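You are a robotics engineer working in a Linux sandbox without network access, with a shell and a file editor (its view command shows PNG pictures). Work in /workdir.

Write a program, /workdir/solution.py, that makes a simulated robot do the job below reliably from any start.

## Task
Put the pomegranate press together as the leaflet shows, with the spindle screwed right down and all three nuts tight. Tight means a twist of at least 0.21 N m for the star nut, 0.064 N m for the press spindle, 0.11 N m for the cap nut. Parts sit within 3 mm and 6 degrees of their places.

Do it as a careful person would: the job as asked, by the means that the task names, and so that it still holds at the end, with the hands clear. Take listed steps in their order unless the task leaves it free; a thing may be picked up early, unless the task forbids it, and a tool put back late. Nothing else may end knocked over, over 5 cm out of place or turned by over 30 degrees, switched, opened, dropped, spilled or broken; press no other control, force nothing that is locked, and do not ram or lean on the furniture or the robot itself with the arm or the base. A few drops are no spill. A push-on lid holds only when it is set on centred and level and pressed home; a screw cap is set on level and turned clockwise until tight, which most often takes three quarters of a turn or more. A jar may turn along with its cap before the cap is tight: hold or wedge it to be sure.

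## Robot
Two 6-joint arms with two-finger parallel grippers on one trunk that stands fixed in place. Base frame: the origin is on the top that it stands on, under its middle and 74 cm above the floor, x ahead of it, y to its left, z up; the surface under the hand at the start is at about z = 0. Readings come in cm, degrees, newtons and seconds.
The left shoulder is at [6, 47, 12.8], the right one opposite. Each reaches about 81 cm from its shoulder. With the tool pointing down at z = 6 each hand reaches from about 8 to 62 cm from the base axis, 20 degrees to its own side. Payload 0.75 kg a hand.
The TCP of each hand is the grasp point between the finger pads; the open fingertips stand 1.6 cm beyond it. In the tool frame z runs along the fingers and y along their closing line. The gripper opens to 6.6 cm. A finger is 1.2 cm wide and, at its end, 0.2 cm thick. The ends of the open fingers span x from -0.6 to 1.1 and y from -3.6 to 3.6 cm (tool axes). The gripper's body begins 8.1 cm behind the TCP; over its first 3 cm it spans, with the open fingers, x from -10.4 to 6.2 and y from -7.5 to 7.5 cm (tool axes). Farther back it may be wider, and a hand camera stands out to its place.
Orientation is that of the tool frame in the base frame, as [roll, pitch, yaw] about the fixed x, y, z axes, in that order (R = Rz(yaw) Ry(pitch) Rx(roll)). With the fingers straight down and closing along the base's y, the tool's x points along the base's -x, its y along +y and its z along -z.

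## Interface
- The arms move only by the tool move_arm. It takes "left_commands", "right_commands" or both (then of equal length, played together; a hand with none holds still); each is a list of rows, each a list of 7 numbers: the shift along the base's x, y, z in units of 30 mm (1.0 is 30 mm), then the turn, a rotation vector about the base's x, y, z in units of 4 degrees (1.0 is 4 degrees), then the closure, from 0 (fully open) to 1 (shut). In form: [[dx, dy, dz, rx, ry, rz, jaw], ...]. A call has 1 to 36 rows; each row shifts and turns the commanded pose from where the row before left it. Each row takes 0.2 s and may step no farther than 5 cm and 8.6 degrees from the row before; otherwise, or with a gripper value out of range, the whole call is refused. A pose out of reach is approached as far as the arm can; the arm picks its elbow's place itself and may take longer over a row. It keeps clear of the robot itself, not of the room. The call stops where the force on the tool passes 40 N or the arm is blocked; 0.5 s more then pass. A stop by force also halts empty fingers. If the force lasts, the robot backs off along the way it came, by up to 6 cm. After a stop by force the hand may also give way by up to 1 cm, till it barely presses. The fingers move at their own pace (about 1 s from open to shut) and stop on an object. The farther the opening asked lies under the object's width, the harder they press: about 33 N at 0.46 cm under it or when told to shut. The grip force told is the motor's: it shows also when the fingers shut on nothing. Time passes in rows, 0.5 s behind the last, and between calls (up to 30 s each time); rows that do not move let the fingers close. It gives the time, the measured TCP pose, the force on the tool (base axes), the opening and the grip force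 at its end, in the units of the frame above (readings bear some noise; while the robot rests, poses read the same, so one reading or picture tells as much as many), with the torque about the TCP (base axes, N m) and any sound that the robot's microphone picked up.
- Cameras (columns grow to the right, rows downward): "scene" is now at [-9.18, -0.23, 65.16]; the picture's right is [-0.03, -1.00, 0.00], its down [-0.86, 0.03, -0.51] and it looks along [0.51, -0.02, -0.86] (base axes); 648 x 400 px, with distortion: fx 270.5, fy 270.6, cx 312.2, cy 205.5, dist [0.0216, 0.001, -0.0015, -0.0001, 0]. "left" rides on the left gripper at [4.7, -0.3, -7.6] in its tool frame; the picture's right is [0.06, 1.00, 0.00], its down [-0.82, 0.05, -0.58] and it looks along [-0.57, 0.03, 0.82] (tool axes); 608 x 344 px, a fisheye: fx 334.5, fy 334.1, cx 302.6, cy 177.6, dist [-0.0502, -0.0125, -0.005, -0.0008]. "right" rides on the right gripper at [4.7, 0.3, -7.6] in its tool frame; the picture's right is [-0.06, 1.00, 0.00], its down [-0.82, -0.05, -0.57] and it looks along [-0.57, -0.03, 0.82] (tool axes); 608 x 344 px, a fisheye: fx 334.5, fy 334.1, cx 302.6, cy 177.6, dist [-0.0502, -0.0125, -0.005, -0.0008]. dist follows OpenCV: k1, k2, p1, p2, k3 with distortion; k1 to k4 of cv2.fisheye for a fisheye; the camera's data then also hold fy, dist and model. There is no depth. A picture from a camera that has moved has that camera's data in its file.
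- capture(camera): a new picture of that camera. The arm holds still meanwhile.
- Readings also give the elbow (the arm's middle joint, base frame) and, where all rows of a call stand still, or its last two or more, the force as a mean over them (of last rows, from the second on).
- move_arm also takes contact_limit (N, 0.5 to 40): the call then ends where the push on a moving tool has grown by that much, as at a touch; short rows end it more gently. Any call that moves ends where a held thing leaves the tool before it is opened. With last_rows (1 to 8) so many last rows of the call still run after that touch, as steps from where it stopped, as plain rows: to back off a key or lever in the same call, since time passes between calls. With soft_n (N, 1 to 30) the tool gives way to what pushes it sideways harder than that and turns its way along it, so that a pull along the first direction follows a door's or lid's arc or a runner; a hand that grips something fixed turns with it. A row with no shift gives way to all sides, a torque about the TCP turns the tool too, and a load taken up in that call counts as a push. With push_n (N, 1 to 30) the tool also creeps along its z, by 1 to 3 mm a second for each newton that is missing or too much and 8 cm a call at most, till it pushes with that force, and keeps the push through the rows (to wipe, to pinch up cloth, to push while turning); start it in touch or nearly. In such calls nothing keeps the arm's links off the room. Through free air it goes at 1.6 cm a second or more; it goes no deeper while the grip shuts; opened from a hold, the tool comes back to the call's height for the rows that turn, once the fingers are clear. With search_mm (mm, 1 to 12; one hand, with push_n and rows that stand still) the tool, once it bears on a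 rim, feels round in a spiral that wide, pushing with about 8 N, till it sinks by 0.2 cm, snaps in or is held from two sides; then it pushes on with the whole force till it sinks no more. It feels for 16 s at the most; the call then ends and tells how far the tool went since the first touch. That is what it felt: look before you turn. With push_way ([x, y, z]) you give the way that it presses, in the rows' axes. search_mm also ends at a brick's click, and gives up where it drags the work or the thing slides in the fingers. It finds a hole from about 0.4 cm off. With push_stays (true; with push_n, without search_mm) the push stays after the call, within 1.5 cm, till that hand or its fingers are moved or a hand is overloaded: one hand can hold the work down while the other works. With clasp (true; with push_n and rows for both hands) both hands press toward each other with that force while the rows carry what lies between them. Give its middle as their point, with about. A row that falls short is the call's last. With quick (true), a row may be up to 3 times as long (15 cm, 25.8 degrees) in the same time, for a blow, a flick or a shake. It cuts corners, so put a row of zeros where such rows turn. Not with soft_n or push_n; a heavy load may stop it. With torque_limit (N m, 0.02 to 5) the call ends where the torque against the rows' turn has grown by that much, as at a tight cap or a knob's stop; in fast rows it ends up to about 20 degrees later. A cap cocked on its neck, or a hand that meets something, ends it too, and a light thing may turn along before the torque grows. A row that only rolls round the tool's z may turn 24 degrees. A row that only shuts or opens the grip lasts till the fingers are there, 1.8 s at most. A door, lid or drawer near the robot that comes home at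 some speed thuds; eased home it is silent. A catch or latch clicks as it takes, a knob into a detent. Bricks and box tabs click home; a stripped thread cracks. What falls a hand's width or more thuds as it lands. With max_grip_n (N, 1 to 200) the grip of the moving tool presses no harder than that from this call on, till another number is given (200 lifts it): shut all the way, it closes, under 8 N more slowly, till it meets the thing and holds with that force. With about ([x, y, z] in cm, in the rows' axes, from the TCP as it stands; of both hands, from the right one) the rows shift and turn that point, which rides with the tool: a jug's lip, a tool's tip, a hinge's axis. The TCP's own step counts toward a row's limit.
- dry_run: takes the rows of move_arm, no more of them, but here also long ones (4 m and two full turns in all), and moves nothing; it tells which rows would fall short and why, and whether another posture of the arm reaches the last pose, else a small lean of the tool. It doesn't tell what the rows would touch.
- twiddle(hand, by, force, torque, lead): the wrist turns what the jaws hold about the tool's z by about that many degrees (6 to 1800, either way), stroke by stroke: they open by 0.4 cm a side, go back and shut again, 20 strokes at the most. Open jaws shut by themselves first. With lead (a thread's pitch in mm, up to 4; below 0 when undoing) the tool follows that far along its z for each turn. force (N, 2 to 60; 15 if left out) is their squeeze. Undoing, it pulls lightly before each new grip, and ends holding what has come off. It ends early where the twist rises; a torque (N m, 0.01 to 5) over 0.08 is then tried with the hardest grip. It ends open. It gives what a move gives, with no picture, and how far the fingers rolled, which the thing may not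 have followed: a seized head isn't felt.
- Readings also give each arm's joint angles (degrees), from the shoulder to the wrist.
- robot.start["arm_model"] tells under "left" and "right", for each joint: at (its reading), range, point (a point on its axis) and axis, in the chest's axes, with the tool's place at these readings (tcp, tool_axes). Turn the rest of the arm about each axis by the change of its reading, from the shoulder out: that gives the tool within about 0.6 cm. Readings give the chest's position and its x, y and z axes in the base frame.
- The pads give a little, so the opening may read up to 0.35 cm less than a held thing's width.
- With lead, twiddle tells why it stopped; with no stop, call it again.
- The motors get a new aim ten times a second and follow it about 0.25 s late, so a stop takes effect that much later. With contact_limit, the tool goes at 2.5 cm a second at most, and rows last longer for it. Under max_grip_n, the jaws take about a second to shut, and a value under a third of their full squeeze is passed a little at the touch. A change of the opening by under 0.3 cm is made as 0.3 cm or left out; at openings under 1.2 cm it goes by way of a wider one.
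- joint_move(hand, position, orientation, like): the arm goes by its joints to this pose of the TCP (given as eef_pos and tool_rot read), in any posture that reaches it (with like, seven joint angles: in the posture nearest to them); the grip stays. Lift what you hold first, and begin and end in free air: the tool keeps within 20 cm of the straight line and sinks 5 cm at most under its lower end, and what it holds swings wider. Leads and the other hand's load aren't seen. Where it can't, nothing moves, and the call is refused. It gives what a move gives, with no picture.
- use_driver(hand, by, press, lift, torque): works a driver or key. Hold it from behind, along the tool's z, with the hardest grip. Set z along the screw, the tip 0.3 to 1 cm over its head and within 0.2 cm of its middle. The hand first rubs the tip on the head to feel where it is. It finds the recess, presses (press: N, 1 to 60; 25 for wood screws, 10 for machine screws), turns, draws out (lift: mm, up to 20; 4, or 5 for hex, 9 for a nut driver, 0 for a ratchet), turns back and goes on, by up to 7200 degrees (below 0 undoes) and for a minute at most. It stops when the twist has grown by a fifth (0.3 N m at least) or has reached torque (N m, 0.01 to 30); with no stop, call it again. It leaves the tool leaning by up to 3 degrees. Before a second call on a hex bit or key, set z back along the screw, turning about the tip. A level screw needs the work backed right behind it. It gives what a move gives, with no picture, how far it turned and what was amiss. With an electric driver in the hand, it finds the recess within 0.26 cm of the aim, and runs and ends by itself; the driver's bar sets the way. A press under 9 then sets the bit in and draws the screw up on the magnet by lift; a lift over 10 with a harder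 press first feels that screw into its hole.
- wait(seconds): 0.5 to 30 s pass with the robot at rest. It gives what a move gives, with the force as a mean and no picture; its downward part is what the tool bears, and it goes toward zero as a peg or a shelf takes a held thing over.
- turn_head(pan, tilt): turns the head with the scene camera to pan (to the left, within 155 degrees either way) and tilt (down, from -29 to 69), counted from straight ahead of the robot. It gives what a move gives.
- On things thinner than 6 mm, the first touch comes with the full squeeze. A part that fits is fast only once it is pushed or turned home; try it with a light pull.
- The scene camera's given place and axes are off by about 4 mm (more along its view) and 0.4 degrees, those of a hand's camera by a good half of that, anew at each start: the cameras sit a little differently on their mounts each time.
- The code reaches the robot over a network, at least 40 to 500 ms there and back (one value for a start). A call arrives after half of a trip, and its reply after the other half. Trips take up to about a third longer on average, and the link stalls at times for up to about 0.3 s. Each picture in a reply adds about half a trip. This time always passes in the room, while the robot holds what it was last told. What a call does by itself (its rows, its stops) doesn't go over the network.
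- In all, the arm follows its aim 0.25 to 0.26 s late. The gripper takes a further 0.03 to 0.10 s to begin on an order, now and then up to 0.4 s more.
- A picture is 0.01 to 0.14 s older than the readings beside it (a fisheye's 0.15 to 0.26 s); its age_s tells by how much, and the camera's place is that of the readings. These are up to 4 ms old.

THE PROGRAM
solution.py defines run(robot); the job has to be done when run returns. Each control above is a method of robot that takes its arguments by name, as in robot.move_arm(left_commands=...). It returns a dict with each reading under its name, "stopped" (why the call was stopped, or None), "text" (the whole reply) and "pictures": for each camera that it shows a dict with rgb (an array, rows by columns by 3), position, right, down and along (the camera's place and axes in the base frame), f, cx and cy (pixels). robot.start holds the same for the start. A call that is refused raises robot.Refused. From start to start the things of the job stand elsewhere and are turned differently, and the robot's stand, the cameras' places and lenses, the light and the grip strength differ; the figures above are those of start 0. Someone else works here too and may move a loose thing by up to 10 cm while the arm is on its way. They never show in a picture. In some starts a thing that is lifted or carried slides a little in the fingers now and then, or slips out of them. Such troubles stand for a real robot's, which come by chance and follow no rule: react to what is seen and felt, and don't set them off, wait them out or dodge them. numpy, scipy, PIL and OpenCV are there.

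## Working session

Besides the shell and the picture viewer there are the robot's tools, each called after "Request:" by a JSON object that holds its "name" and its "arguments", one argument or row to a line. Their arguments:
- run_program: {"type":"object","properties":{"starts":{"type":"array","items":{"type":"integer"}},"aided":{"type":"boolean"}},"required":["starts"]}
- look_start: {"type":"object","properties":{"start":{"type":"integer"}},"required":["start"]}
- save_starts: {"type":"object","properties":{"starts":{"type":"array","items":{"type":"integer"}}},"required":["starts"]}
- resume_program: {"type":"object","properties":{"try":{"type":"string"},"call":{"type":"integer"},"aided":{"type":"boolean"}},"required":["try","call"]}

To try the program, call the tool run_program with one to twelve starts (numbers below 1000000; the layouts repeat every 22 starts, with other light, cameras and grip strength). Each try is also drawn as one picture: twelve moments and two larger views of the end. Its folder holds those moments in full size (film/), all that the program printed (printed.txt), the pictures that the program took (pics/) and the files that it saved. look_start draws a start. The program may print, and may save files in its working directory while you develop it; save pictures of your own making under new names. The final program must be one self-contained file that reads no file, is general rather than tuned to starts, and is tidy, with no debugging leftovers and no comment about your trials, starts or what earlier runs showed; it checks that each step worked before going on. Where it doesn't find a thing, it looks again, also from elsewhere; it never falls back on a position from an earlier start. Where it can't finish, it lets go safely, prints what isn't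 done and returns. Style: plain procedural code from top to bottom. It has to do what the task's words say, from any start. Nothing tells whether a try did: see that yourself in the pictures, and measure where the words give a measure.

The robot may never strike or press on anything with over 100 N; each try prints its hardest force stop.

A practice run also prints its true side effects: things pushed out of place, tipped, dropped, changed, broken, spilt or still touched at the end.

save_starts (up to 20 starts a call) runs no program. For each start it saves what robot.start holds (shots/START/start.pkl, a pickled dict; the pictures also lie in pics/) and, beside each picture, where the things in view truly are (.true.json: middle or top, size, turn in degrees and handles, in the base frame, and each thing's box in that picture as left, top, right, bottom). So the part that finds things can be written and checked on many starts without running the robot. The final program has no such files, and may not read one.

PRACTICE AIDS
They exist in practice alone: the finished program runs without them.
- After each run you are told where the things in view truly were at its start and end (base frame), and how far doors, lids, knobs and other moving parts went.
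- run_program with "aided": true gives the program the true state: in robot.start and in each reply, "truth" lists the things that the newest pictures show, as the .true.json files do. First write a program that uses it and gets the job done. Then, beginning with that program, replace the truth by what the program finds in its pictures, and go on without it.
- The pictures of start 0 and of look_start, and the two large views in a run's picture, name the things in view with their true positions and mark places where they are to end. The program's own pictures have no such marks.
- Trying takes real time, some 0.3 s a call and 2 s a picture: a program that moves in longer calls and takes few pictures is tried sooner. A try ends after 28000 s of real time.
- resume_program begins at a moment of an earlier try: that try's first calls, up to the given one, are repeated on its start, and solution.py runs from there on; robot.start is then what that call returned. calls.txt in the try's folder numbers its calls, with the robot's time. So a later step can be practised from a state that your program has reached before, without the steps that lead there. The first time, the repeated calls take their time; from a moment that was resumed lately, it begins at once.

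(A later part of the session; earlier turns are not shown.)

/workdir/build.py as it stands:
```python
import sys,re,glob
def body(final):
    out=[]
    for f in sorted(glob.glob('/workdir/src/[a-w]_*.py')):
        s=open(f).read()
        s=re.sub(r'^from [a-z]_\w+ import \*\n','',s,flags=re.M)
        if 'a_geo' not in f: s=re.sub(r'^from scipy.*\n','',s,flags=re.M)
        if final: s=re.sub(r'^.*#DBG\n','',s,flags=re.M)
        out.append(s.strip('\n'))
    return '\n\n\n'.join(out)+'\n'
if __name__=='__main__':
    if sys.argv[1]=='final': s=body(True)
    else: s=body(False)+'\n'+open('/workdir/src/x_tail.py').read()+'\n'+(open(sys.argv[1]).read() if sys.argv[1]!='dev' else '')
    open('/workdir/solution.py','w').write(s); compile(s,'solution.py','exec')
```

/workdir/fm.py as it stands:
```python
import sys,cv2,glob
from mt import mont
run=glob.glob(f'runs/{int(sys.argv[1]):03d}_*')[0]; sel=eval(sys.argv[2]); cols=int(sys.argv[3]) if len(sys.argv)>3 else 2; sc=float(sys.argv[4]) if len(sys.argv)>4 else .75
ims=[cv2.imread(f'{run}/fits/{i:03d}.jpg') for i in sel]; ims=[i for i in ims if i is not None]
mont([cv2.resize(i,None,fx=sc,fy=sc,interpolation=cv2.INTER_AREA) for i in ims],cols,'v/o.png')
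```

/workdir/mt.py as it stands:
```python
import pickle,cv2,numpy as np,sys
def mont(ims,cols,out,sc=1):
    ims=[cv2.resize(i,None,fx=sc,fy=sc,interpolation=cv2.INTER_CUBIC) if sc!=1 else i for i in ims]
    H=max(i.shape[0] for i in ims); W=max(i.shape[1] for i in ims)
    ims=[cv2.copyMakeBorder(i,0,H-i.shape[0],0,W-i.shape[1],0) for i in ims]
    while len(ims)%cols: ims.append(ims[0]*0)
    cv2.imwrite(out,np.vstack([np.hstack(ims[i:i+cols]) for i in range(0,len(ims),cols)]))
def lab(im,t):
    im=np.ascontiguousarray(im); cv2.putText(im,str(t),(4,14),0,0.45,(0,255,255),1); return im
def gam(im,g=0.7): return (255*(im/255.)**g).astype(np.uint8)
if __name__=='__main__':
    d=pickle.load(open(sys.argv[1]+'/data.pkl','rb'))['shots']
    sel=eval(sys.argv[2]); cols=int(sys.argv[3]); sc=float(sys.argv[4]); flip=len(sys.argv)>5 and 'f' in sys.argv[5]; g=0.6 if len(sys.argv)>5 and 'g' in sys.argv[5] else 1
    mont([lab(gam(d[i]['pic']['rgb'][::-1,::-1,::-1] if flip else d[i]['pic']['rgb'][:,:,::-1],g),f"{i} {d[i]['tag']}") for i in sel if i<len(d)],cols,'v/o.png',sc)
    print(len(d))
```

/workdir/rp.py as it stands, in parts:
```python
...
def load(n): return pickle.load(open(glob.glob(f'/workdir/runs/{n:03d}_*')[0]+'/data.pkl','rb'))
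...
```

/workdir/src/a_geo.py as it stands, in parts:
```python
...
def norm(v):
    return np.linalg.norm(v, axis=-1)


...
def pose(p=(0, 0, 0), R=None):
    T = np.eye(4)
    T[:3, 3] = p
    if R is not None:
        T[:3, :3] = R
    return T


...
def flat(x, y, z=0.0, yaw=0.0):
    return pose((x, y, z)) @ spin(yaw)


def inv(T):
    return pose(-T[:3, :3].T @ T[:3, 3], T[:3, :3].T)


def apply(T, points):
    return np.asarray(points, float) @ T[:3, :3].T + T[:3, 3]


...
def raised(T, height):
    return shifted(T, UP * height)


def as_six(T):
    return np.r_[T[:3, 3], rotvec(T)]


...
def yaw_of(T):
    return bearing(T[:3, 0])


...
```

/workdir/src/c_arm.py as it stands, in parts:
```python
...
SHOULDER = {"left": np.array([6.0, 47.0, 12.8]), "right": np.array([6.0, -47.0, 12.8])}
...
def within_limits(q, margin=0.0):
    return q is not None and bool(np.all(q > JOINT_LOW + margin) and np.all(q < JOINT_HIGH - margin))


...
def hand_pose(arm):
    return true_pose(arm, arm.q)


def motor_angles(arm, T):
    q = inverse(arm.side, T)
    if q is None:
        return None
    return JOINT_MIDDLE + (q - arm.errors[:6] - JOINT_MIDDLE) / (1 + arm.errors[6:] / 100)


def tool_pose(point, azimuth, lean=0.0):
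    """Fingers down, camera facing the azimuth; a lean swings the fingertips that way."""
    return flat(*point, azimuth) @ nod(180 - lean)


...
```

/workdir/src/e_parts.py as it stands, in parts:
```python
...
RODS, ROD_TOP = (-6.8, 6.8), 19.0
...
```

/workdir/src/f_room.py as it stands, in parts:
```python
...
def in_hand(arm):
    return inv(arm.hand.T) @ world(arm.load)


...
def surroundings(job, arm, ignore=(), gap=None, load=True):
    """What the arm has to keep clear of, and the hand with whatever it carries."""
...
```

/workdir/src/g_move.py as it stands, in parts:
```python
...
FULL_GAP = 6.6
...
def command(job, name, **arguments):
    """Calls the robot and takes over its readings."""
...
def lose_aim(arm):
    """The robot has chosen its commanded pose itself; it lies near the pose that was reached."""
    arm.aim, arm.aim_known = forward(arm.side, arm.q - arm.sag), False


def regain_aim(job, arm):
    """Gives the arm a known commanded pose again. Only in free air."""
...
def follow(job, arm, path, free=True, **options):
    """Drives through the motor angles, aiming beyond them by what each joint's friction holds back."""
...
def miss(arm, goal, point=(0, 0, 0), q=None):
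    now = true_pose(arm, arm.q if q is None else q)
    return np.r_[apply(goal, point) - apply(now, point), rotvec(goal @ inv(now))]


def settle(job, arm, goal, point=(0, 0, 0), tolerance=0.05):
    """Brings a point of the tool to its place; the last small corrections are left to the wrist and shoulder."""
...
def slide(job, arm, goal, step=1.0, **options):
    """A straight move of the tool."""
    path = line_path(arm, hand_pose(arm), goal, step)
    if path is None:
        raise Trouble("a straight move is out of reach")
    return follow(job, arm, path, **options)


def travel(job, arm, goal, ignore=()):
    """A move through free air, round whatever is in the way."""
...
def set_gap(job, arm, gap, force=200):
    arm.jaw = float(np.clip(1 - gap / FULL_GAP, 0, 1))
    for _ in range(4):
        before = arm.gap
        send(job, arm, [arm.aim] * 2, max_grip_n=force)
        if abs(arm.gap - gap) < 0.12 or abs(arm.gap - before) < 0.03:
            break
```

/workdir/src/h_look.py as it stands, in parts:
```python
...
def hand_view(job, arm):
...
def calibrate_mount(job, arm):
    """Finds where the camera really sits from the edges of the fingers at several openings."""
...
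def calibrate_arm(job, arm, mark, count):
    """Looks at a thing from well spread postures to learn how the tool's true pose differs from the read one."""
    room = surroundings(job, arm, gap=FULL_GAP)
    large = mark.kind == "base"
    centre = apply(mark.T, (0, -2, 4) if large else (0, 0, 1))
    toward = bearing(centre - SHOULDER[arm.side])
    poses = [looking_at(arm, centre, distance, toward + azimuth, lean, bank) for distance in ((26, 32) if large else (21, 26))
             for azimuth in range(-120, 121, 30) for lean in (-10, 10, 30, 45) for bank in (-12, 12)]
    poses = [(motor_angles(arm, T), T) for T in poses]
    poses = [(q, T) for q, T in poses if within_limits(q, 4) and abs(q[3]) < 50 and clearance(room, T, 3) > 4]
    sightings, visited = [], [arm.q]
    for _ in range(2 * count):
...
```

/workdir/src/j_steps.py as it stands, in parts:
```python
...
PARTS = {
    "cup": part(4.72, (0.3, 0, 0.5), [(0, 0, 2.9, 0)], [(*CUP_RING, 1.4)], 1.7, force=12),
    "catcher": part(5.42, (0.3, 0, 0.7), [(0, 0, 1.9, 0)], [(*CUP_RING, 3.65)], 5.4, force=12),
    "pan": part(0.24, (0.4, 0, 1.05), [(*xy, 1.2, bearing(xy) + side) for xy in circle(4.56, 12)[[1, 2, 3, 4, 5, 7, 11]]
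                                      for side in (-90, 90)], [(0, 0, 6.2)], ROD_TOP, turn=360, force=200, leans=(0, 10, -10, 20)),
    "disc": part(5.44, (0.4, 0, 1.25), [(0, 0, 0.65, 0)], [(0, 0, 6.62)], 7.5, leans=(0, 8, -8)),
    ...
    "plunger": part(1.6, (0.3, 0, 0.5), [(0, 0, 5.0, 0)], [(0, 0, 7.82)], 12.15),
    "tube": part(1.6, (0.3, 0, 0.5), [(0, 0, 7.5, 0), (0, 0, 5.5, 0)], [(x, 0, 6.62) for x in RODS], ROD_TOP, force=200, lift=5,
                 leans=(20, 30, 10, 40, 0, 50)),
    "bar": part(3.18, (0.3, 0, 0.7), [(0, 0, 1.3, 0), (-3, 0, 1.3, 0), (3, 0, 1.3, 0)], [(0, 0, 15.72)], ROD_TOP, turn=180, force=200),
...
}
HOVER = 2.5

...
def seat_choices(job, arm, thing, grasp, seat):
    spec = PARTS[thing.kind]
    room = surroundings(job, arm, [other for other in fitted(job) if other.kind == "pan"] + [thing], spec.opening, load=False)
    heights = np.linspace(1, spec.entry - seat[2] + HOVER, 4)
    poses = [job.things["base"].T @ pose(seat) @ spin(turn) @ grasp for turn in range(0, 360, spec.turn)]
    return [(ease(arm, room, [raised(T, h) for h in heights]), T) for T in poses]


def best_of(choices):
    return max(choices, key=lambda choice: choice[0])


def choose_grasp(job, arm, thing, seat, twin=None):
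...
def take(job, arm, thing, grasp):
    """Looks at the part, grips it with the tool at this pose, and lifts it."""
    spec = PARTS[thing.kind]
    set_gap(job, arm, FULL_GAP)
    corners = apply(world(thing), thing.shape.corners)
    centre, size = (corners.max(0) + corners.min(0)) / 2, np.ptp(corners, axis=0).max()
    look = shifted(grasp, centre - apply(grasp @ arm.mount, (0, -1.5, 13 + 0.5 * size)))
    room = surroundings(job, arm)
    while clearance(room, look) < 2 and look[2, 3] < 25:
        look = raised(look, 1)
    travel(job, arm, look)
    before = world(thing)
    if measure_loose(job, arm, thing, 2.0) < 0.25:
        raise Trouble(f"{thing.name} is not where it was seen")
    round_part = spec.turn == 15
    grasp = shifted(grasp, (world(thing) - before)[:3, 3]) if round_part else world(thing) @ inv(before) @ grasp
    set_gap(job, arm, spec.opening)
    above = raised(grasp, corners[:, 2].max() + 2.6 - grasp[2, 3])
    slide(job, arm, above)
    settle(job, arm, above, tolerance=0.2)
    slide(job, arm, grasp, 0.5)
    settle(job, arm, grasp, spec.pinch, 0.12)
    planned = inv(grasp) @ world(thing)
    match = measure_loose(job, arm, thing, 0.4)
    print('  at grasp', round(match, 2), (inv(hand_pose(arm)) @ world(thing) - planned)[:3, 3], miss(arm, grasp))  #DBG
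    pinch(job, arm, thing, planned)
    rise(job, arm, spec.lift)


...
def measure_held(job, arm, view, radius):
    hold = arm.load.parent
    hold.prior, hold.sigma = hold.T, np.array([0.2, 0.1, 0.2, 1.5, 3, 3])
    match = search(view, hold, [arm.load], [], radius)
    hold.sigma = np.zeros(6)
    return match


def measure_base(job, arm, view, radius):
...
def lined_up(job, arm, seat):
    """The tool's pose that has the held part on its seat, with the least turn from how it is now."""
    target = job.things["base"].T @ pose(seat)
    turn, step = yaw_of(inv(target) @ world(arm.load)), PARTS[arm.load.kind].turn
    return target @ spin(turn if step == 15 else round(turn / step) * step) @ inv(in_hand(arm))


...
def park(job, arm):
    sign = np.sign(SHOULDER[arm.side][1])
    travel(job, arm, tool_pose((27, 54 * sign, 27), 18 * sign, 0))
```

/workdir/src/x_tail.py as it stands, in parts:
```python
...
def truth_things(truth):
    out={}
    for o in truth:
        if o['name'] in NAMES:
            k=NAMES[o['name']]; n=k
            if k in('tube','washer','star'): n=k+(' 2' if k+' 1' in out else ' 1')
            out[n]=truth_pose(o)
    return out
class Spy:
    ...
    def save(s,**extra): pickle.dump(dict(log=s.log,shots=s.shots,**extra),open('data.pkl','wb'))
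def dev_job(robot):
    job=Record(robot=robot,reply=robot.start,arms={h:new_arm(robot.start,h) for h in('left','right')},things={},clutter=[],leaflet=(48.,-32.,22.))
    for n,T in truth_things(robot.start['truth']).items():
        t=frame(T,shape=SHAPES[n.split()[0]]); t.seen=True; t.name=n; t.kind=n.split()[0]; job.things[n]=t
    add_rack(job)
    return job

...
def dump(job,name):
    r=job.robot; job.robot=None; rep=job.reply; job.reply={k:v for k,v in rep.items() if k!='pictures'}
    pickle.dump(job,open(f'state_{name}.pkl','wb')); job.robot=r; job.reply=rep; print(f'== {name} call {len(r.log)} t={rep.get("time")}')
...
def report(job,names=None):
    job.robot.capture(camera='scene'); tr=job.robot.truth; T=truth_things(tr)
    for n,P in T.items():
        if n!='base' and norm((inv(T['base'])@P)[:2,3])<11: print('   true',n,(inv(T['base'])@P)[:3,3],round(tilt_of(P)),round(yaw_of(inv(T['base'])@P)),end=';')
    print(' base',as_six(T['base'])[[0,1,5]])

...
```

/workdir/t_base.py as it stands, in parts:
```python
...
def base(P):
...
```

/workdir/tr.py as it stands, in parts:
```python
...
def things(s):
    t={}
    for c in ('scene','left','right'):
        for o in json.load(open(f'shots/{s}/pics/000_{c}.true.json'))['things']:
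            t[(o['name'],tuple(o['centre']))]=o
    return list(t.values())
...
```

Request:
{"name": "resume_program", "arguments": {
  "try": "013_start3",
  "call": 187,
  "aided": true
}}

```text
start 3: the program crashed; ended at 872 s after 166 calls; force stops 1, the hardest at 41 N; side effects: none; picture: runs/014_start3/film.png
truly, at the start (base frame, cm): press base middle [32.1, -15.0, 9.5], turned -90.0 degrees; juice cup middle [47.1, -20.8, 2.0], turned -147.0 degrees; seed catcher middle [24.6, -37.8, 1.0], turned -90.0 degrees; juice pan middle [33.6, 6.2, 0.8], turned 86.0 degrees; drain disc middle [17.7, 4.6, 0.6], turned -17.0 degrees; press basket middle [16.6, -13.3, 2.8], turned -27.0 degrees; press plunger middle [40.4, 25.7, 2.9], turned 99.0 degrees; spacer tube middle [46.5, -29.5, 5.3], turned -90.0 degrees; spacer tube middle [46.5, -34.5, 5.3], turned -90.0 degrees; crossbar middle [18.2, -29.8, 0.9], turned -91.0 degrees; hand grip middle [23.2, -48.6, 0.6], turned -63.0 degrees; star nut middle [33.3, -31.9, 0.9], turned 43.0 degrees; star nut middle [32.7, -39.3, 0.9], turned 1.0 degrees; press spindle middle [63.5, -28.9, 1.3], turned 54.0 degrees; cap nut middle [40.2, -45.7, 0.9], turned -130.0 degrees; tasting pick middle [45.3, 48.4, 4.3], turned -90.0 degrees
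truly, at the end (base frame, cm): press base middle [32.1, -15.0, 9.5], turned -90.0 degrees; juice cup middle [27.1, -15.0, 3.4], turned -100.0 degrees; seed catcher middle [27.1, -15.1, 4.7], turned 150.0 degrees; juice pan middle [33.9, -15.1, 7.0], turned -90.0 degrees; drain disc middle [17.7, 4.6, 0.6], turned -17.0 degrees; press basket middle [16.6, -13.3, 2.8], turned -27.0 degrees; press plunger middle [34.5, -13.7, 10.1], turned 156.0 degrees; spacer tube middle [35.4, -8.2, 11.2], turned 68.0 degrees; spacer tube middle [35.5, -21.9, 11.2], turned -67.0 degrees; crossbar middle [13.6, -27.2, 0.9], turned -95.0 degrees; washer middle [46.3, -45.3, 1.7], turned -89.0 degrees; washer middle [46.4, -49.9, 1.7], turned -89.0 degrees; hand grip middle [23.2, -48.6, 0.6], turned -63.0 degrees; star nut middle [33.3, -31.9, 0.9], turned 43.0 degrees; star nut middle [32.7, -39.3, 0.9], turned 1.0 degrees; press spindle middle [63.5, -28.9, 1.3], turned 54.0 degrees
5.2, 2.1]
   down 7.38 [-0.13 -0.14 -0.21 -0.3   0.28  0.14] [3.7, 3.1, 1.9]
   down 4.38 [-0.24 -0.16 -0.28 -0.38  0.46  0.06] [1.3, 0.0, 2.4]
   down 1.38 [-0.3  -0.11 -0.31 -0.23  0.45  0.19] [0.9, -0.6, 2.3]
   down 0 [-0.2  -0.12 -0.3  -0.17  0.04 -0.11] [0.7, -2.8, 1.7]
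   true cup [ 0.  -8.4  1.4] 0 -10;   true catcher [ 0.1 -8.4  3.7] 0 -120;   true pan [ 0.1  -0.02  6.2 ] 0 0;   true plunger [-0.57 -1.33  7.31] 16 -114;   true tube 1 [-6.8  -0.1   6.65] 0 158; base [ 35.5 -15.  -90. ]
== tube 1 call 132 t=797.5
tube 2 2.340206745060801 (array([  -0.03,    0.11,    8.07, -131.89,  101.2 ,   23.26]), array([ 17.52,   6.64, 112.06,  -1.22,  42.85,  -1.33]))
  at grasp 0.38 [-0.14 -0.07  0.13] [ 0.12 -0.03 -0.12  0.02  0.06  0.08]
  gap 1.44 32.9
  hover 0.4795844713202046 0.28463849255286067 [ 0.52 -0.02  0.79  0.09 -0.19 -0.08]
  entry 0.47084820989665893 0.25217279488336614 [ 0.52 -0.02  0.78  0.09 -0.24 -0.08] [ 0.    0.    0.    0.    0.1  -0.07]
  est-true (mid) [ 0.03  0.11 -0.08] tilt 0.2 0.0 yaw 8.3
  settled [-0.03 -0.04  0.    0.43 -0.1  -0.11]
   down 12.08 [ 0.01  0.02 -0.1  -0.08  0.2  -0.14] [5.7, 5.7, 3.2]
   down 11.58 [-0.05 -0.03 -0.05 -0.13 -0.01  0.19] [2.4, 0.9, 3.0]
   down 10.38 [-0.07  0.01 -0.16 -0.14  0.26 -0.14] [6.6, 3.1, 2.2]
   down 7.38 [-0.1   0.02 -0.04  0.15  0.25 -0.09] [3.0, -0.1, 3.2]
   down 4.38 [-0.11 -0.01 -0.09  0.17  0.23 -0.01] [1.7, 0.4, 4.2]
   down 1.38 [-0.16  0.09 -0.15  0.12  0.28 -0.01] [2.8, 2.1, 3.9]
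   down 0 [-0.18  0.09 -0.17  0.11  0.41  0.01] [4.3, 0.2, 2.3]
   true cup [ 0.  -8.4  1.4] 0 -10;   true catcher [ 0.1 -8.4  3.7] 0 -120;   true pan [ 0.1  -0.02  6.2 ] 0 0;   true plunger [-0.57 -1.33  7.31] 16 -114;   true tube 1 [-6.8  -0.1   6.65] 0 158;   true tube 2 [6.9  0.   6.65] 0 23; base [ 35.5 -15.  -90. ]
== tube 2 call 163 t=862.4
bar 2.498821505179534 (array([  0.3,   0. ,   2. ,   0. , 180. ,   0. ]), array([ 54.08, -11.45, 147.  ,   0.11,  45.84, 140.26]))
Traceback (most recent call last):
  File "solution.py", line 1446, in run
    take(job,R,thing,T); put_on(job,R,seat); report(job); dump(job,n)
    ~~~~^^^^^^^^^^^^^^^
  File "solution.py", line 1183, in take
    raise Trouble(f"{thing.name} is not where it was seen")
<run_path>.Trouble: bar is not where it was seen
```

```bash
cd /workdir && head -40 runs/014_start3/printed.txt; head -3 runs/014_start3/calls.txt; awk 'NR%12==0' runs/014_start3/calls.txt | head -20; awk 'NR%12==0' runs/013_start3/calls.txt
```

```text
  calibrated right [1.11 1.21 1.28 1.33 1.07] [ 0.   -0.13 -0.05 -0.11 -1.5   4.72  0.2  -0.23  0.31 -0.38 -0.23  0.14]
== recal call 35 t=554.8
  calibrated left [1.33 1.89 2.41 2.43 1.54] [ 0.   -0.21 -0.71  1.    0.31 -0.15  1.73  0.42  0.64 -0.26 -0.94 -0.18]
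1.4988215051795326 [14.5 -1.5  0. ]
  at grasp 0.47 [0.03 0.01 0.09] [-0.02  0.05 -0.19 -0.17 -0.14  0.07]
  gap 1.48 19.6
== relay call 69 t=657.2
plunger 1.4988215051795326 (array([  0.3,   0. ,   5.5,   0. , 180. ,  -0. ]), array([78.89, 26.28, 86.83,  0.11, 68.61, 74.11]))
  at grasp 0.35 [-0.22  0.16  0.01] [ 0.05  0.    0.09  0.4  -0.09 -0.18]
  gap 1.48 18.3
  hover 0.5439744908078233 0.4209445433447502 [ 0.34  0.    0.46  0.42 -1.28  0.01]
  entry 0.5491085597242332 0.4123124889751098 [ 0.34  0.    0.47  0.4  -1.31  0.01] [ 0.03 -0.01 -0.02  0.08 -0.03 -0.09]
  est-true (mid) [-0.03  0.02 -0.04] tilt 0.3 2.0 yaw -5.2
  settled [-0.01  0.01 -0.08  0.16 -0.04 -0.05]
   down 4.03 [-0.06 -0.04 -0.08 -0.06  0.17 -0.06] [3.8, 3.3, 1.8]
   down 3.53 [-0.08 -0.06  0.07 -0.15  0.21 -0.07] [0.8, 1.1, 3.6]
   down 2.33 [-0.07 -0.07  0.02 -0.24  0.24  0.13] [0.9, 2.1, 3.2]
   down 0 [-0.1  -0.12  0.1  -0.18  0.09  0.02] [0.7, 0.9, 3.9]
   true cup [ 0.  -8.4  1.4] 0 -10;   true catcher [ 0.1 -8.4  3.7] 0 -120;   true pan [ 0.1  -0.02  6.2 ] 0 0;   true plunger [-0.57 -1.33  7.31] 16 -114; base [ 35.5 -15.  -90. ]
== plunger call 100 t=725.8
tube 1 2.326833187693949 (array([  0.1 ,  -0.06,   8.07,  41.55, 155.05,  -7.33]), array([ 27.94,  31.5 ,  73.77, -10.38,  93.67, 144.25]))
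  at grasp 0.5 [0.14 0.03 0.02] [ 0.1   0.06 -0.09 -0.15  0.22  0.  ]
  gap 1.4 33.0
  hover 0.42171534383702214 0.0 [ 0.25 -0.03  0.55 -0.21  0.23  0.22]
  entry 0.4336663899938529 0.0 [ 0.24 -0.03  0.57 -0.2   0.25  0.21] [ 0.01 -0.   -0.01  0.04 -0.02  0.15]
  est-true (mid) [-0.06  0.14  0.  ] tilt 0.3 0.0 yaw 8.6
  settled [ 0.04  0.01 -0.08  0.13  0.43 -0.11]
   down 12.08 [-0.06 -0.16 -0.21 -0.32  0.19 -0.07] [3.2, 4.9, 3.4]
   down 11.58 [-0.09 -0.11 -0.37 -0.56  0.37  0.42] [6.7, 6.9, 4.0]
   down 10.38 [-0.12 -0.13 -0.27 -0.4   0.38 -0.24] [4.6, 5.2, 2.1]
   down 7.38 [-0.13 -0.14 -0.21 -0.3   0.28  0.14] [3.7, 3.1, 1.9]
   down 4.38 [-0.24 -0.16 -0.28 -0.38  0.46  0.06] [1.3, 0.0, 2.4]
   down 1.38 [-0.3  -0.11 -0.31 -0.23  0.45  0.19] [0.9, -0.6, 2.3]
   down 0 [-0.2  -0.12 -0.3  -0.17  0.04 -0.11] [0.7, -2.8, 1.7]
   true cup [ 0.  -8.4  1.4] 0 -10;   true catcher [ 0.1 -8.4  3.7] 0 -120;   true pan [ 0.1  -0.02  6.2 ] 0 0;   true plunger [-0.57 -1.33  7.31] 16 -114;   true tube 1 [-6.8  -0.1   6.65] 0 158; base [ 35.5 -15.  -90. ]
== tube 1 call 132 t=797.5
tube 2 2.340206745060801 (array([  -0.03,    0.11,    8.07, -131.89,  101.2 ,   23.26]), array([ 17.52,   6.64, 112.06,  -1.22,  42.85,  -1.33]))
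  at grasp 0.38 [-0.14 -0.07  0.13] [ 0.12 -0.03 -0.12  0.02  0.06  0.08]
  gap 1.44 32.9
  hover 0.4795844713202046 0.28463849255286067 [ 0.52 -0.02  0.79  0.09 -0.19 -0.08]
1 0.9 s joint_move
2 5.4 s move_arm
3 7.0 s move_arm
12 15.6 s joint_move
24 66.2 s capture
36 110.3 s move_arm
48 133.3 s capture
60 165.2 s move_arm
72 192.0 s move_arm
84 213.8 s move_arm
96 240.7 s move_arm
108 266.5 s move_arm
120 288.5 s move_arm
132 321.3 s move_arm
144 345.9 s capture
156 371.6 s capture
168 394.5 s move_arm
180 418.3 s move_arm
192 451.9 s move_arm
204 493.6 s capture
216 534.2 s capture
228 583.5 s move_arm
240 618.5 s move_arm
12 15.6 s joint_move
24 66.2 s capture
36 110.3 s move_arm
48 133.3 s capture
60 165.2 s move_arm
72 192.0 s move_arm
84 213.8 s move_arm
96 240.6 s move_arm
108 266.6 s move_arm
120 288.4 s move_arm
132 321.2 s move_arm
144 346.6 s capture
156 370.6 s capture
168 392.8 s move_arm
180 416.8 s move_arm
```

View /workdir/runs/014_start3/film.png

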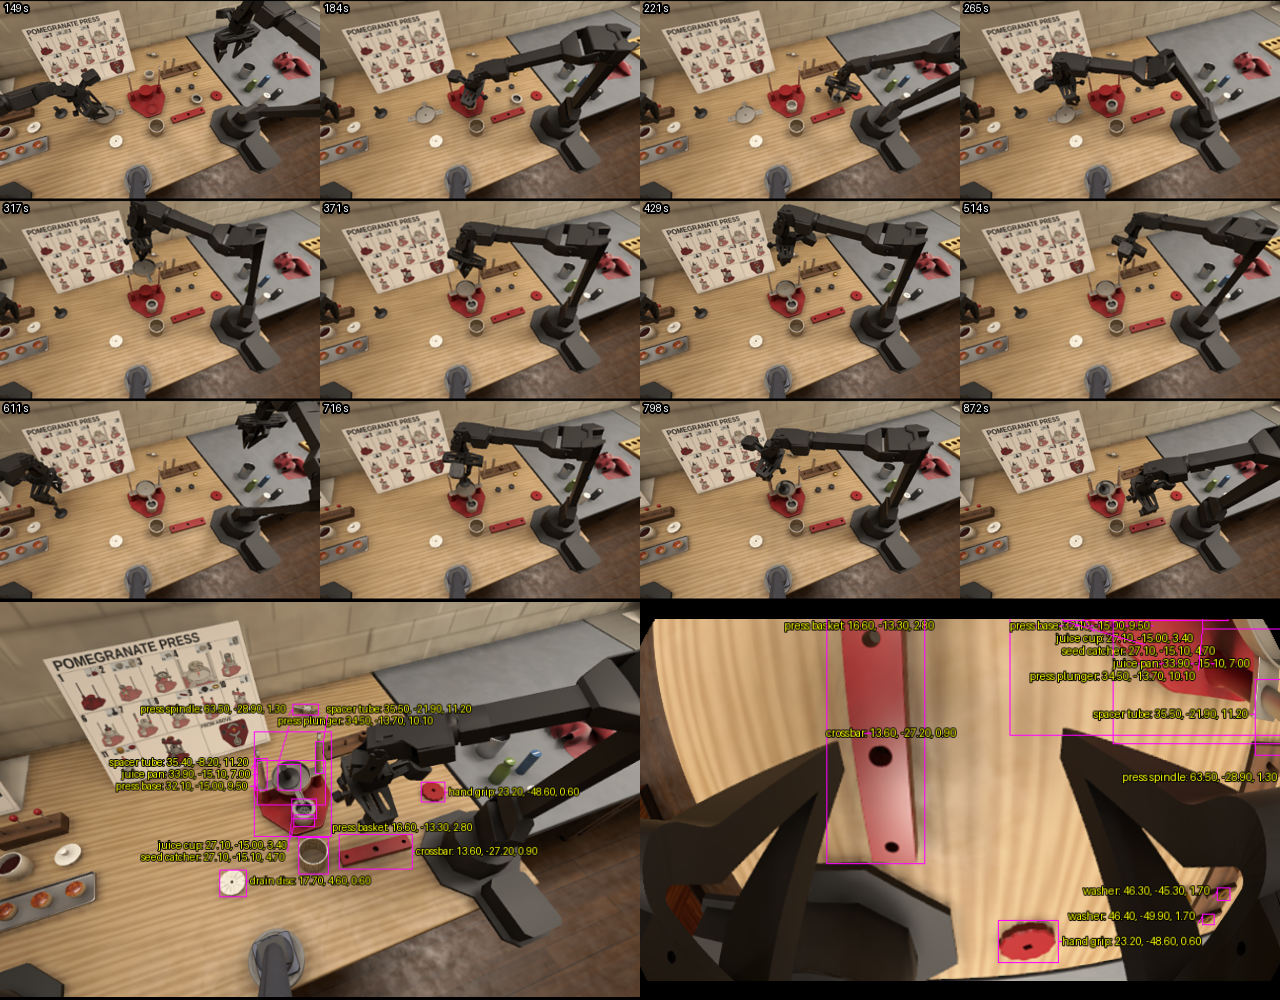

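```bash
cd /workdir && ls runs/014_start3/fits | wc -l; python fm.py 14 '[0,3,9,11,14,15,17,18,19,21,22,23,25,26,27]' 3 0.55
```

```text
35
```

View /workdir/v/o.png

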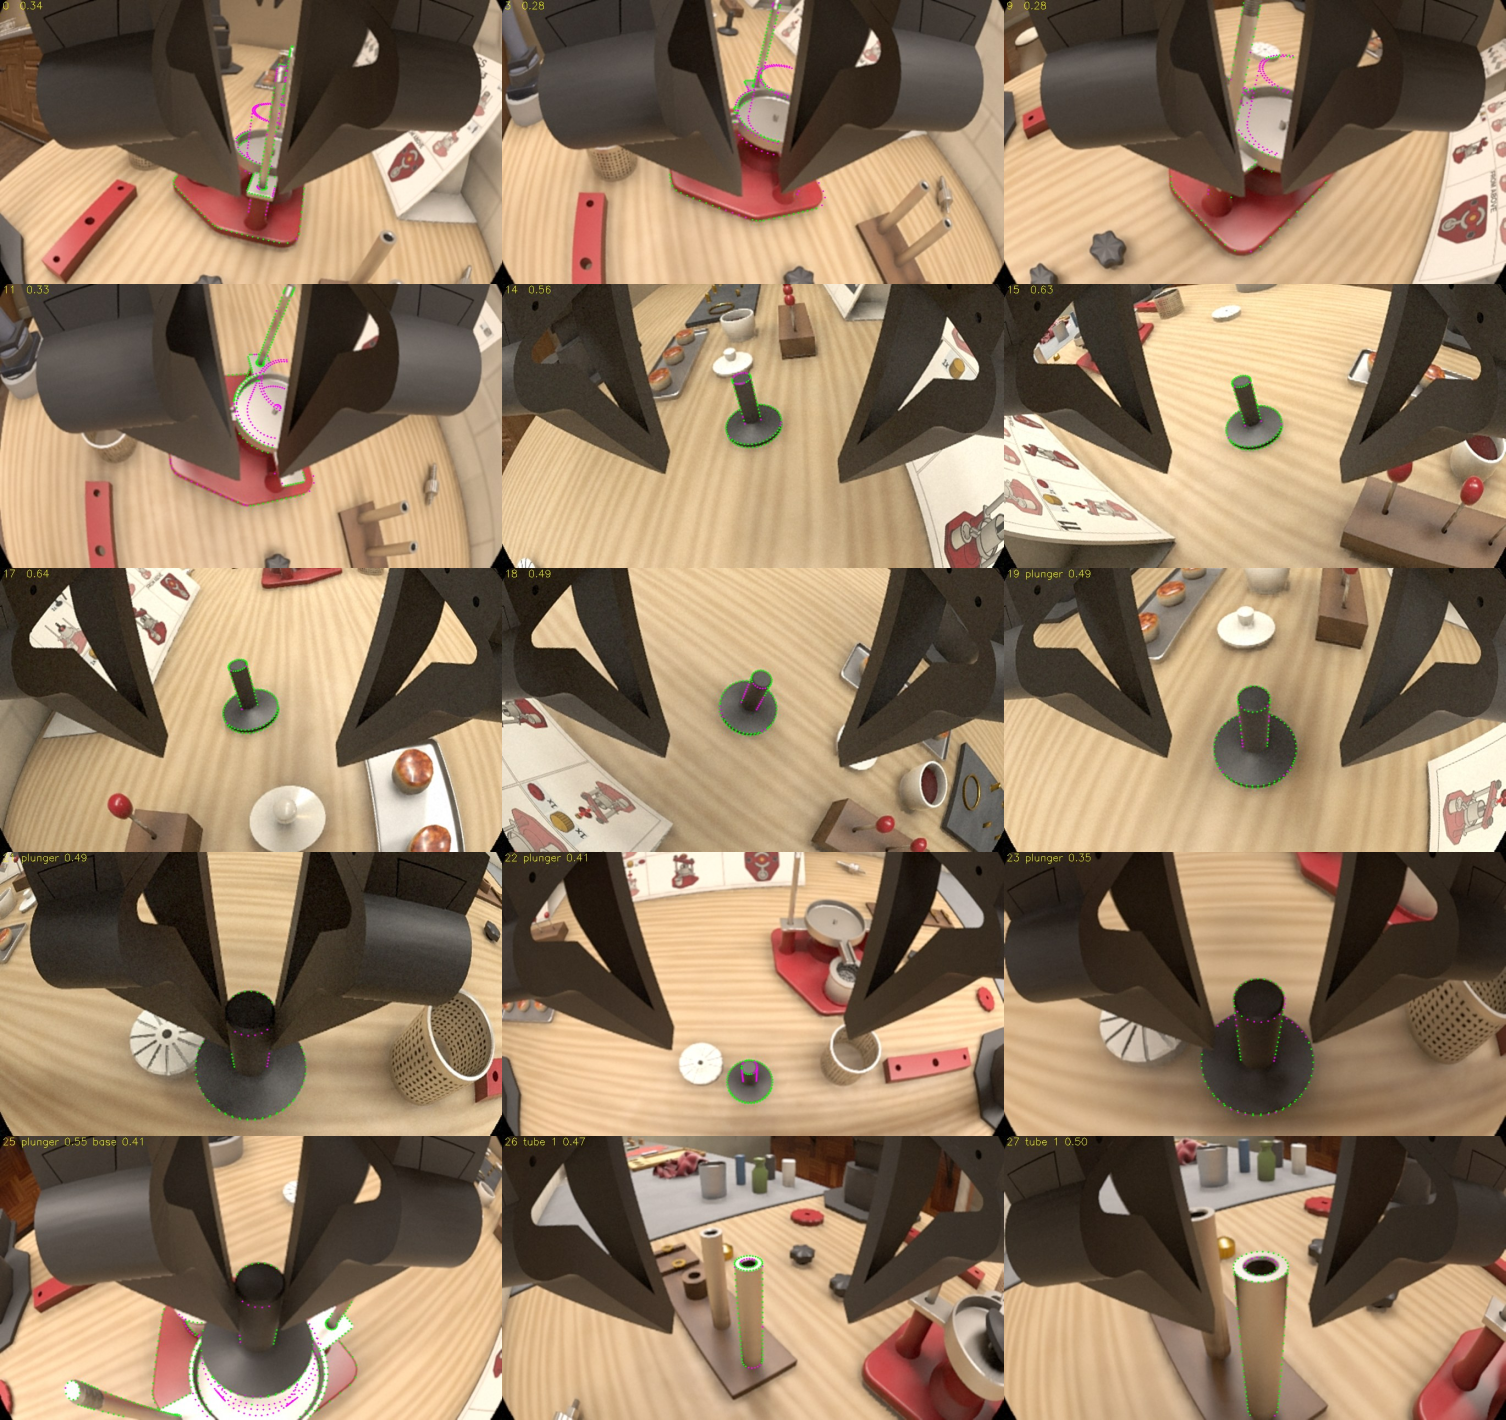

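```bash
cd /workdir && cat tr.py; cat > t1.py <<'E'
from rp import *
import tr
for s in range(22):
    T=truth_things(tr.things(s)) ; b=T['base']
    P=[apply(b,(x,0,0)) for x in(-6.8,0,6.8)]
    print(s,b[:2,3],round(yaw_of(b)),'R',np.array([norm((p-SHOULDER['right'])[:2]) for p in P]).round(),'L',np.array([norm((p-SHOULDER['left'])[:2]) for p in P]).round(),
      ' '.join(f"{n}:{norm((t[:3,3]-SHOULDER['right'])[:2]):.0f}" for n,t in T.items() if not 20<norm((t[:3,3]-SHOULDER['right'])[:2])<57))
A=Record(side='right',errors=np.zeros(12))
for z in (2,8,14,20,21.5,23,24.5,26,28):
    print(z,[max([r for r in np.arange(20,85,.25) if within_limits(motor_angles(A,tool_pose((6+r,-47,z),0,l)),1.5)],default=0) for l in(-10,0,5,10,20,30,40)])
E
python t1.py
```

```text
import json,sys
def things(s):
    t={}
    for c in ('scene','left','right'):
        for o in json.load(open(f'shots/{s}/pics/000_{c}.true.json'))['things']:
            t[(o['name'],tuple(o['centre']))]=o
    return list(t.values())
if __name__=='__main__':
  for n in ['press spindle','press base']:
    print(n)
    for s in range(40):
        for o in things(s):
            if o['name']==n: print(s,o['centre'],o['yaw'],o['tilt'],o['foot_top_z'],end=' | ')
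        if s%2: print()
0 [ 30.5 -10. ] -90 R [50. 44. 39.] L [56. 62. 68.] pan:67 plunger:78 grip:16
1 [ 29.73 -11.41] 97 R [38. 43. 48.] L [70. 63. 57.] pan:64 disc:70
2 [ 26.19 -30.35] -125 R [33. 26. 20.] L [76. 80. 85.] cup:17 catcher:15 pan:59 grip:15
3 [ 35.5 -15. ] -90 R [49. 44. 39.] L [63. 69. 75.] pan:59 plunger:80 grip:17 spindle:58
4 [ 36.   -15.32] -92 R [49. 44. 39.] L [63. 69. 75.] catcher:19 pan:68 plunger:67 grip:20
5 [ 31.83 -12.23] 8 R [39. 43. 48.] L [63. 65. 67.] cup:20 pan:64 disc:59 tube 1:61 tube 2:57 grip:16
6 [ 35.5 -20. ] -90 R [45. 40. 36.] L [67. 73. 79.] catcher:59 pan:66
7 [ 40.38 -16.36] -96 R [51. 46. 41.] L [67. 72. 78.] pan:63 disc:77 plunger:64 grip:14
8 [29.6  -9.94] -89 R [50. 44. 38.] L [55. 62. 68.] pan:64 disc:64 basket:80 plunger:75
9 [ 36.17 -13.87] -98 R [51. 45. 39.] L [62. 68. 74.] pan:65 basket:66
10 [24.13 -8.17] -67 R [48. 43. 39.] L [51. 58. 65.] pan:75 disc:69 plunger:64
11 [ 36.2  -17.52] -87 R [47. 42. 38.] L [65. 71. 78.] pan:68 basket:58 plunger:69 grip:15 spindle:61
12 [39.29 -8.2 ] -85 R [56. 51. 47.] L [58. 64. 71.] cup:59 pan:67 basket:61 plunger:60 grip:15
13 [36.53 -9.39] -78 R [53. 48. 44.] L [58. 64. 71.] pan:71 disc:66 basket:60 plunger:79 grip:18
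14 [ 32.69 -16.9 ] -95 R [46. 40. 35.] L [63. 69. 75.] catcher:18 pan:64 plunger:68 grip:15
15 [31.21 -6.96] -103 R [54. 47. 41.] L [54. 60. 65.] cup:57 pan:72 disc:66 plunger:79 grip:18
16 [35.4  -6.28] -93 R [56. 50. 45.] L [55. 61. 67.] pan:65 disc:72 basket:62 plunger:79 grip:18
17 [ 35.5 -15. ] -90 R [49. 44. 39.] L [63. 69. 75.] pan:64 disc:82
18 [33.67 -6.59] -83 R [54. 49. 44.] L [54. 60. 67.] pan:71 disc:78 basket:58 plunger:64 bar:58 grip:15 spindle:59
19 [29.36 -6.5 ] -1 R [44. 47. 50.] L [56. 58. 62.] pan:73 disc:63 plunger:69
20 [39.16 -5.5 ] -1 R [49. 53. 58.] L [59. 62. 66.] catcher:16 pan:76 disc:64 bar:18
21 [ 29.14 -19.08] 174 R [40. 36. 33.] L [73. 70. 67.] cup:19 pan:59 disc:73 plunger:64 grip:18
2 [np.float64(56.0), np.float64(59.5), np.float64(61.25), np.float64(63.0), np.float64(66.25), np.float64(69.5), np.float64(72.25)]
8 [np.float64(55.25), np.float64(58.5), np.float64(60.25), np.float64(62.0), np.float64(65.75), np.float64(69.0), np.float64(72.25)]
14 [np.float64(53.25), np.float64(56.75), np.float64(58.5), np.float64(60.25), np.float64(64.0), np.float64(67.5), np.float64(71.0)]
20 [np.float64(50.5), np.float64(54.0), np.float64(55.75), np.float64(57.75), np.float64(61.5), np.float64(65.25), np.float64(69.0)]
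21.5 [np.float64(49.5), np.float64(53.25), np.float64(55.0), np.float64(57.0), np.float64(60.75), np.float64(64.5), np.float64(68.25)]
23 [np.float64(48.5), np.float64(52.5), np.float64(54.25), np.float64(56.0), np.float64(60.0), np.float64(63.75), np.float64(67.75)]
24.5 [np.float64(47.25), np.float64(51.5), np.float64(53.25), np.float64(55.25), np.float64(59.0), np.float64(63.0), np.float64(67.0)]
26 [np.float64(45.75), np.float64(50.5), np.float64(52.25), np.float64(54.25), np.float64(58.25), np.float64(62.25), np.float64(66.25)]
28 [np.float64(43.75), np.float64(49.0), np.float64(51.0), np.float64(53.0), np.float64(57.0), np.float64(61.0), np.float64(65.0)]
```

```bash
cd /workdir && cat > t1.py <<'E'
from rp import *
d=load(14)
for s in d['shots'][:8]:
    print(s['call'],s['state']['time'],s['state']['right_eef_pos'],[(o['centre'],o['yaw']) for o in s['truth'] if o['name']=='crossbar'])
for i,(n,kw,r) in enumerate(d['log'][:12]): print(i+1,n,r.get('time'),r.get('right_eef_pos'),r.get('right_force'))
E
python t1.py; python fm.py 14 '[29,30,32,33]' 2 0.7
```

```text
3 442.3 [36.33, -36.31, 19.25] [([18.2, -29.8, 0.9], -91.0)]
6 451.9 [16.33, -31.76, 9.14] [([13.6, -27.2, 0.9], -95.0)]
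9 464.6 [43.87, -21.87, 13.14] [([13.6, -27.2, 0.9], -95.0)]
11 472.7 [25.61, -30.99, 19.43] [([13.6, -27.2, 0.9], -95.0)]
13 481.1 [25.87, -1.8, 10.27] [([13.6, -27.2, 0.9], -95.0)]
15 487.4 [16.57, -16.6, 19.91] [([13.6, -27.2, 0.9], -95.0)]
17 493.3 [24.98, -28.58, 11.08] [([13.6, -27.2, 0.9], -95.0)]
19 499.6 [29.29, -25.35, 24.34] [([13.6, -27.2, 0.9], -95.0)]
1 move_arm 437.7 [39.76, -29.25, 24.9] [7.7, 1.6, 3.2]
2 move_arm 442.3 [36.33, -36.31, 19.25] [1.4, -0.5, 0.2]
3 capture None None None
4 joint_move 444.5 [33.62, -36.44, 16.26] [1.3, 0.4, 3.6]
5 move_arm 451.9 [16.33, -31.76, 9.14] [0.7, -5.0, -2.5]
6 capture None None None
7 move_arm 460.9 [38.07, -19.61, 23.38] [-7.9, -6.8, -5.3]
8 move_arm 464.6 [43.87, -21.87, 13.14] [4.2, 1.7, -1.1]
9 capture None None None
10 move_arm 472.7 [25.61, -30.99, 19.43] [2.6, 2.5, 1.3]
11 capture None None None
12 move_arm 481.1 [25.87, -1.8, 10.27] [-2.0, -9.5, -3.2]
```

View /workdir/v/o.png

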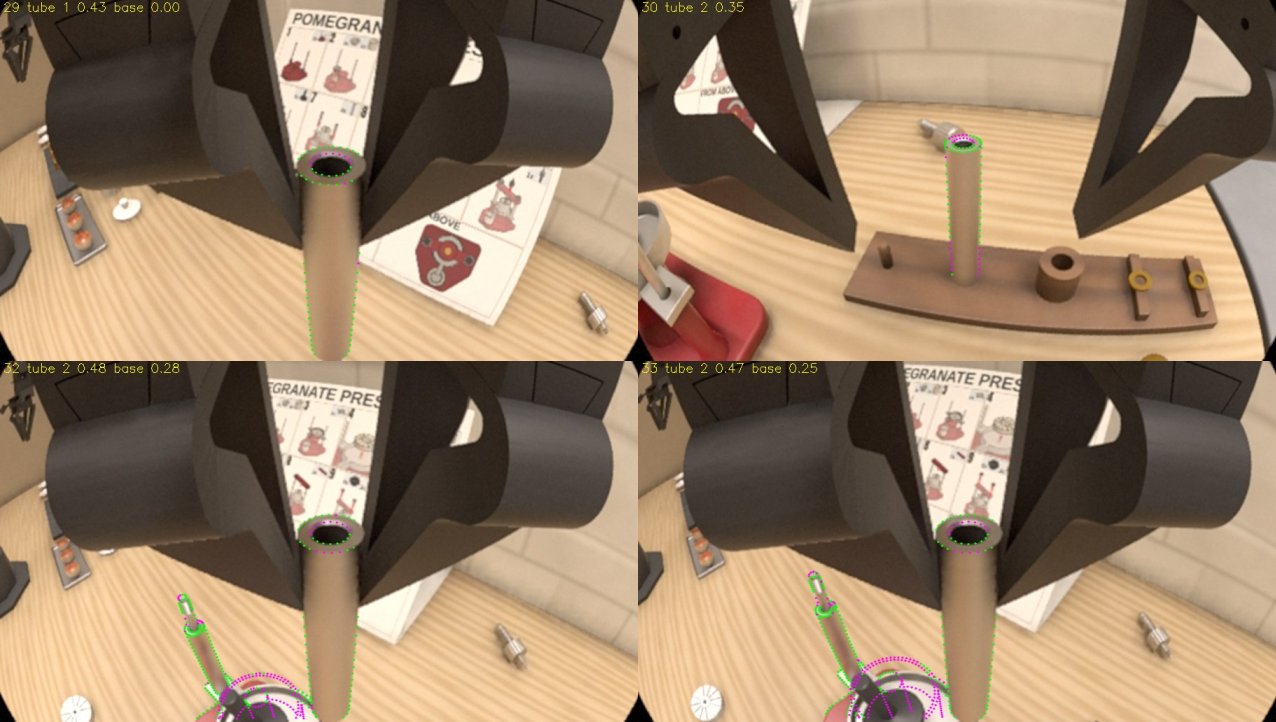

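```bash
cd /workdir && python - <<'E'
s=open('src/j_steps.py').read()
s=s.replace('''[(0, 0, 7.5, 0), (0, 0, 5.5, 0)], [(x, 0, 6.62) for x in RODS], ROD_TOP, force=200, lift=5,
                 leans=(20, 30, 10, 40, 0, 50))''','''[(0, 0, 5.2, 0), (0, 0, 7.5, 0)], [(x, 0, 6.62) for x in RODS], ROD_TOP, force=200, lift=3.5)''')
s=s.replace("HOVER = 2.5","HOVER = 1.8")
open('src/j_steps.py','w').write(s)
s=open('src/h_look.py').read()
s=s.replace('''    room = surroundings(job, arm, gap=FULL_GAP)
    large''','''    set_gap(job, arm, FULL_GAP)
    room = surroundings(job, arm)
    large''')
open('src/h_look.py','w').write(s)
E
cat > e2.py <<'E'
def trial(job,R,seat,method,off):
    thing=R.load; spec=PARTS[thing.kind]; depth=spec.entry-seat[2]; base=job.things['base']
    T=lined_up(job,R,seat); point=in_hand(R)[:3,3]
    settle(job,R,raised(T,depth+0.8),point,0.2)
    if not R.aim_known: regain_aim(job,R); settle(job,R,raised(T,depth+0.8),point,0.2)
    b0=base.T; h0=thing.parent.T
    view=hand_view(job,R); m=measure_held(job,R,view,.4),measure_base(job,R,view,.5)
    moved=as_six(inv(b0)@base.T)[[0,1,5]]; slip=as_six(inv(h0)@thing.parent.T)
    T=lined_up(job,R,seat); S=base.T@pose(seat); T=S@flat(*off[:2],0,off[2])@inv(S)@T; point=in_hand(R)[:3,3]
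    settle(job,R,raised(T,depth+0.25),point)
    h=lambda: round(-miss(R,raised(T,depth),point)[2],2)
    out=[]; txt=''
    if method=='push':
        for d in (.4,1.,1.8):
            slide(job,R,raised(T,depth-d),.25,free=False); out.append((h(),job.reply['right_force'][2]))
    elif method=='spiral':
        slide(job,R,raised(T,depth-.6),.25,free=False); out.append((h(),job.reply['right_force'][2]))
        for rad in (.3,.6):
            path=[motor_angles(R,S@flat(rad*np.cos(a)*min(1,a/3),rad*np.sin(a)*min(1,a/3),0,0)@inv(S)@raised(T,depth-.8)) for a in np.linspace(0,4*np.pi,24)]+[motor_angles(R,raised(T,depth-1.0))]
            follow(job,R,path,free=False); out.append((h(),job.reply['right_force'][2]))
            if h()<-.7: break
    else:
        r=command(job,'move_arm',right_commands=[[0,0,0,0,0,0,R.jaw]]*2,push_n=6,search_mm=5,push_way=[0,0,-1]); lose_aim(R); out.append((h(),r['right_force'][2])); txt=r['text'][:0]+str(r['stopped'])+' '.join(l for l in r['text'].split('\n') if ':' not in l[:22])[:300]
    print(f'  before: match {m[0]:.2f} {m[1]:.2f} base moved',moved,'slip',slip); print(thing.name,method,off,out,miss(R,T,point)[:2],txt)
    for k in range(3):
        slide(job,R,raised(hand_pose(R),.8-h()),.6)
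        if h()>.5: break
def run(robot):
    robot=Spy(robot); job=dev_job(robot); R=job.arms['right']; L=job.arms['left']
    try:
        for a in (L,R): regain_aim(job,a)
        park(job,L); calibrate_mount(job,R); calibrate_arm(job,R,job.things['base'],7); dump(job,'cal')
        yaw=round(yaw_of(job.things['base'].T)); n,k={-90:('tube 1',1),-92:('bar',0),-95:('washer 1',1)}[min((-90,-92,-95),key=lambda y:abs(y-yaw))]
        thing=job.things[n]; seat=PARTS[thing.kind].seats[k]; robot.tag=n
        score,T=choose_grasp(job,R,thing,seat); print(n,score)
        take(job,R,thing,T); spec=PARTS[thing.kind]
        _,T=best_of(seat_choices(job,R,thing,inv(in_hand(R)),seat)); travel(job,R,raised(T,spec.entry-seat[2]+HOVER)); 
        view=hand_view(job,R); measure_held(job,R,view,.6),measure_base(job,R,view,.6); dump(job,'hover')
        offs=[(0,0,0),(.15,0,0),(0,-.25,0),(-.25,-.25,0)]+([(0,0,2),(0,.15,-1.5)] if n=='bar' else [])
        for method in ('push','spiral','search'):
            for off in offs[method!='push':]: trial(job,R,seat,method,off)
        report(job)
    finally: robot.save()
E
python build.py e2.py
```

```text
(no output)
```

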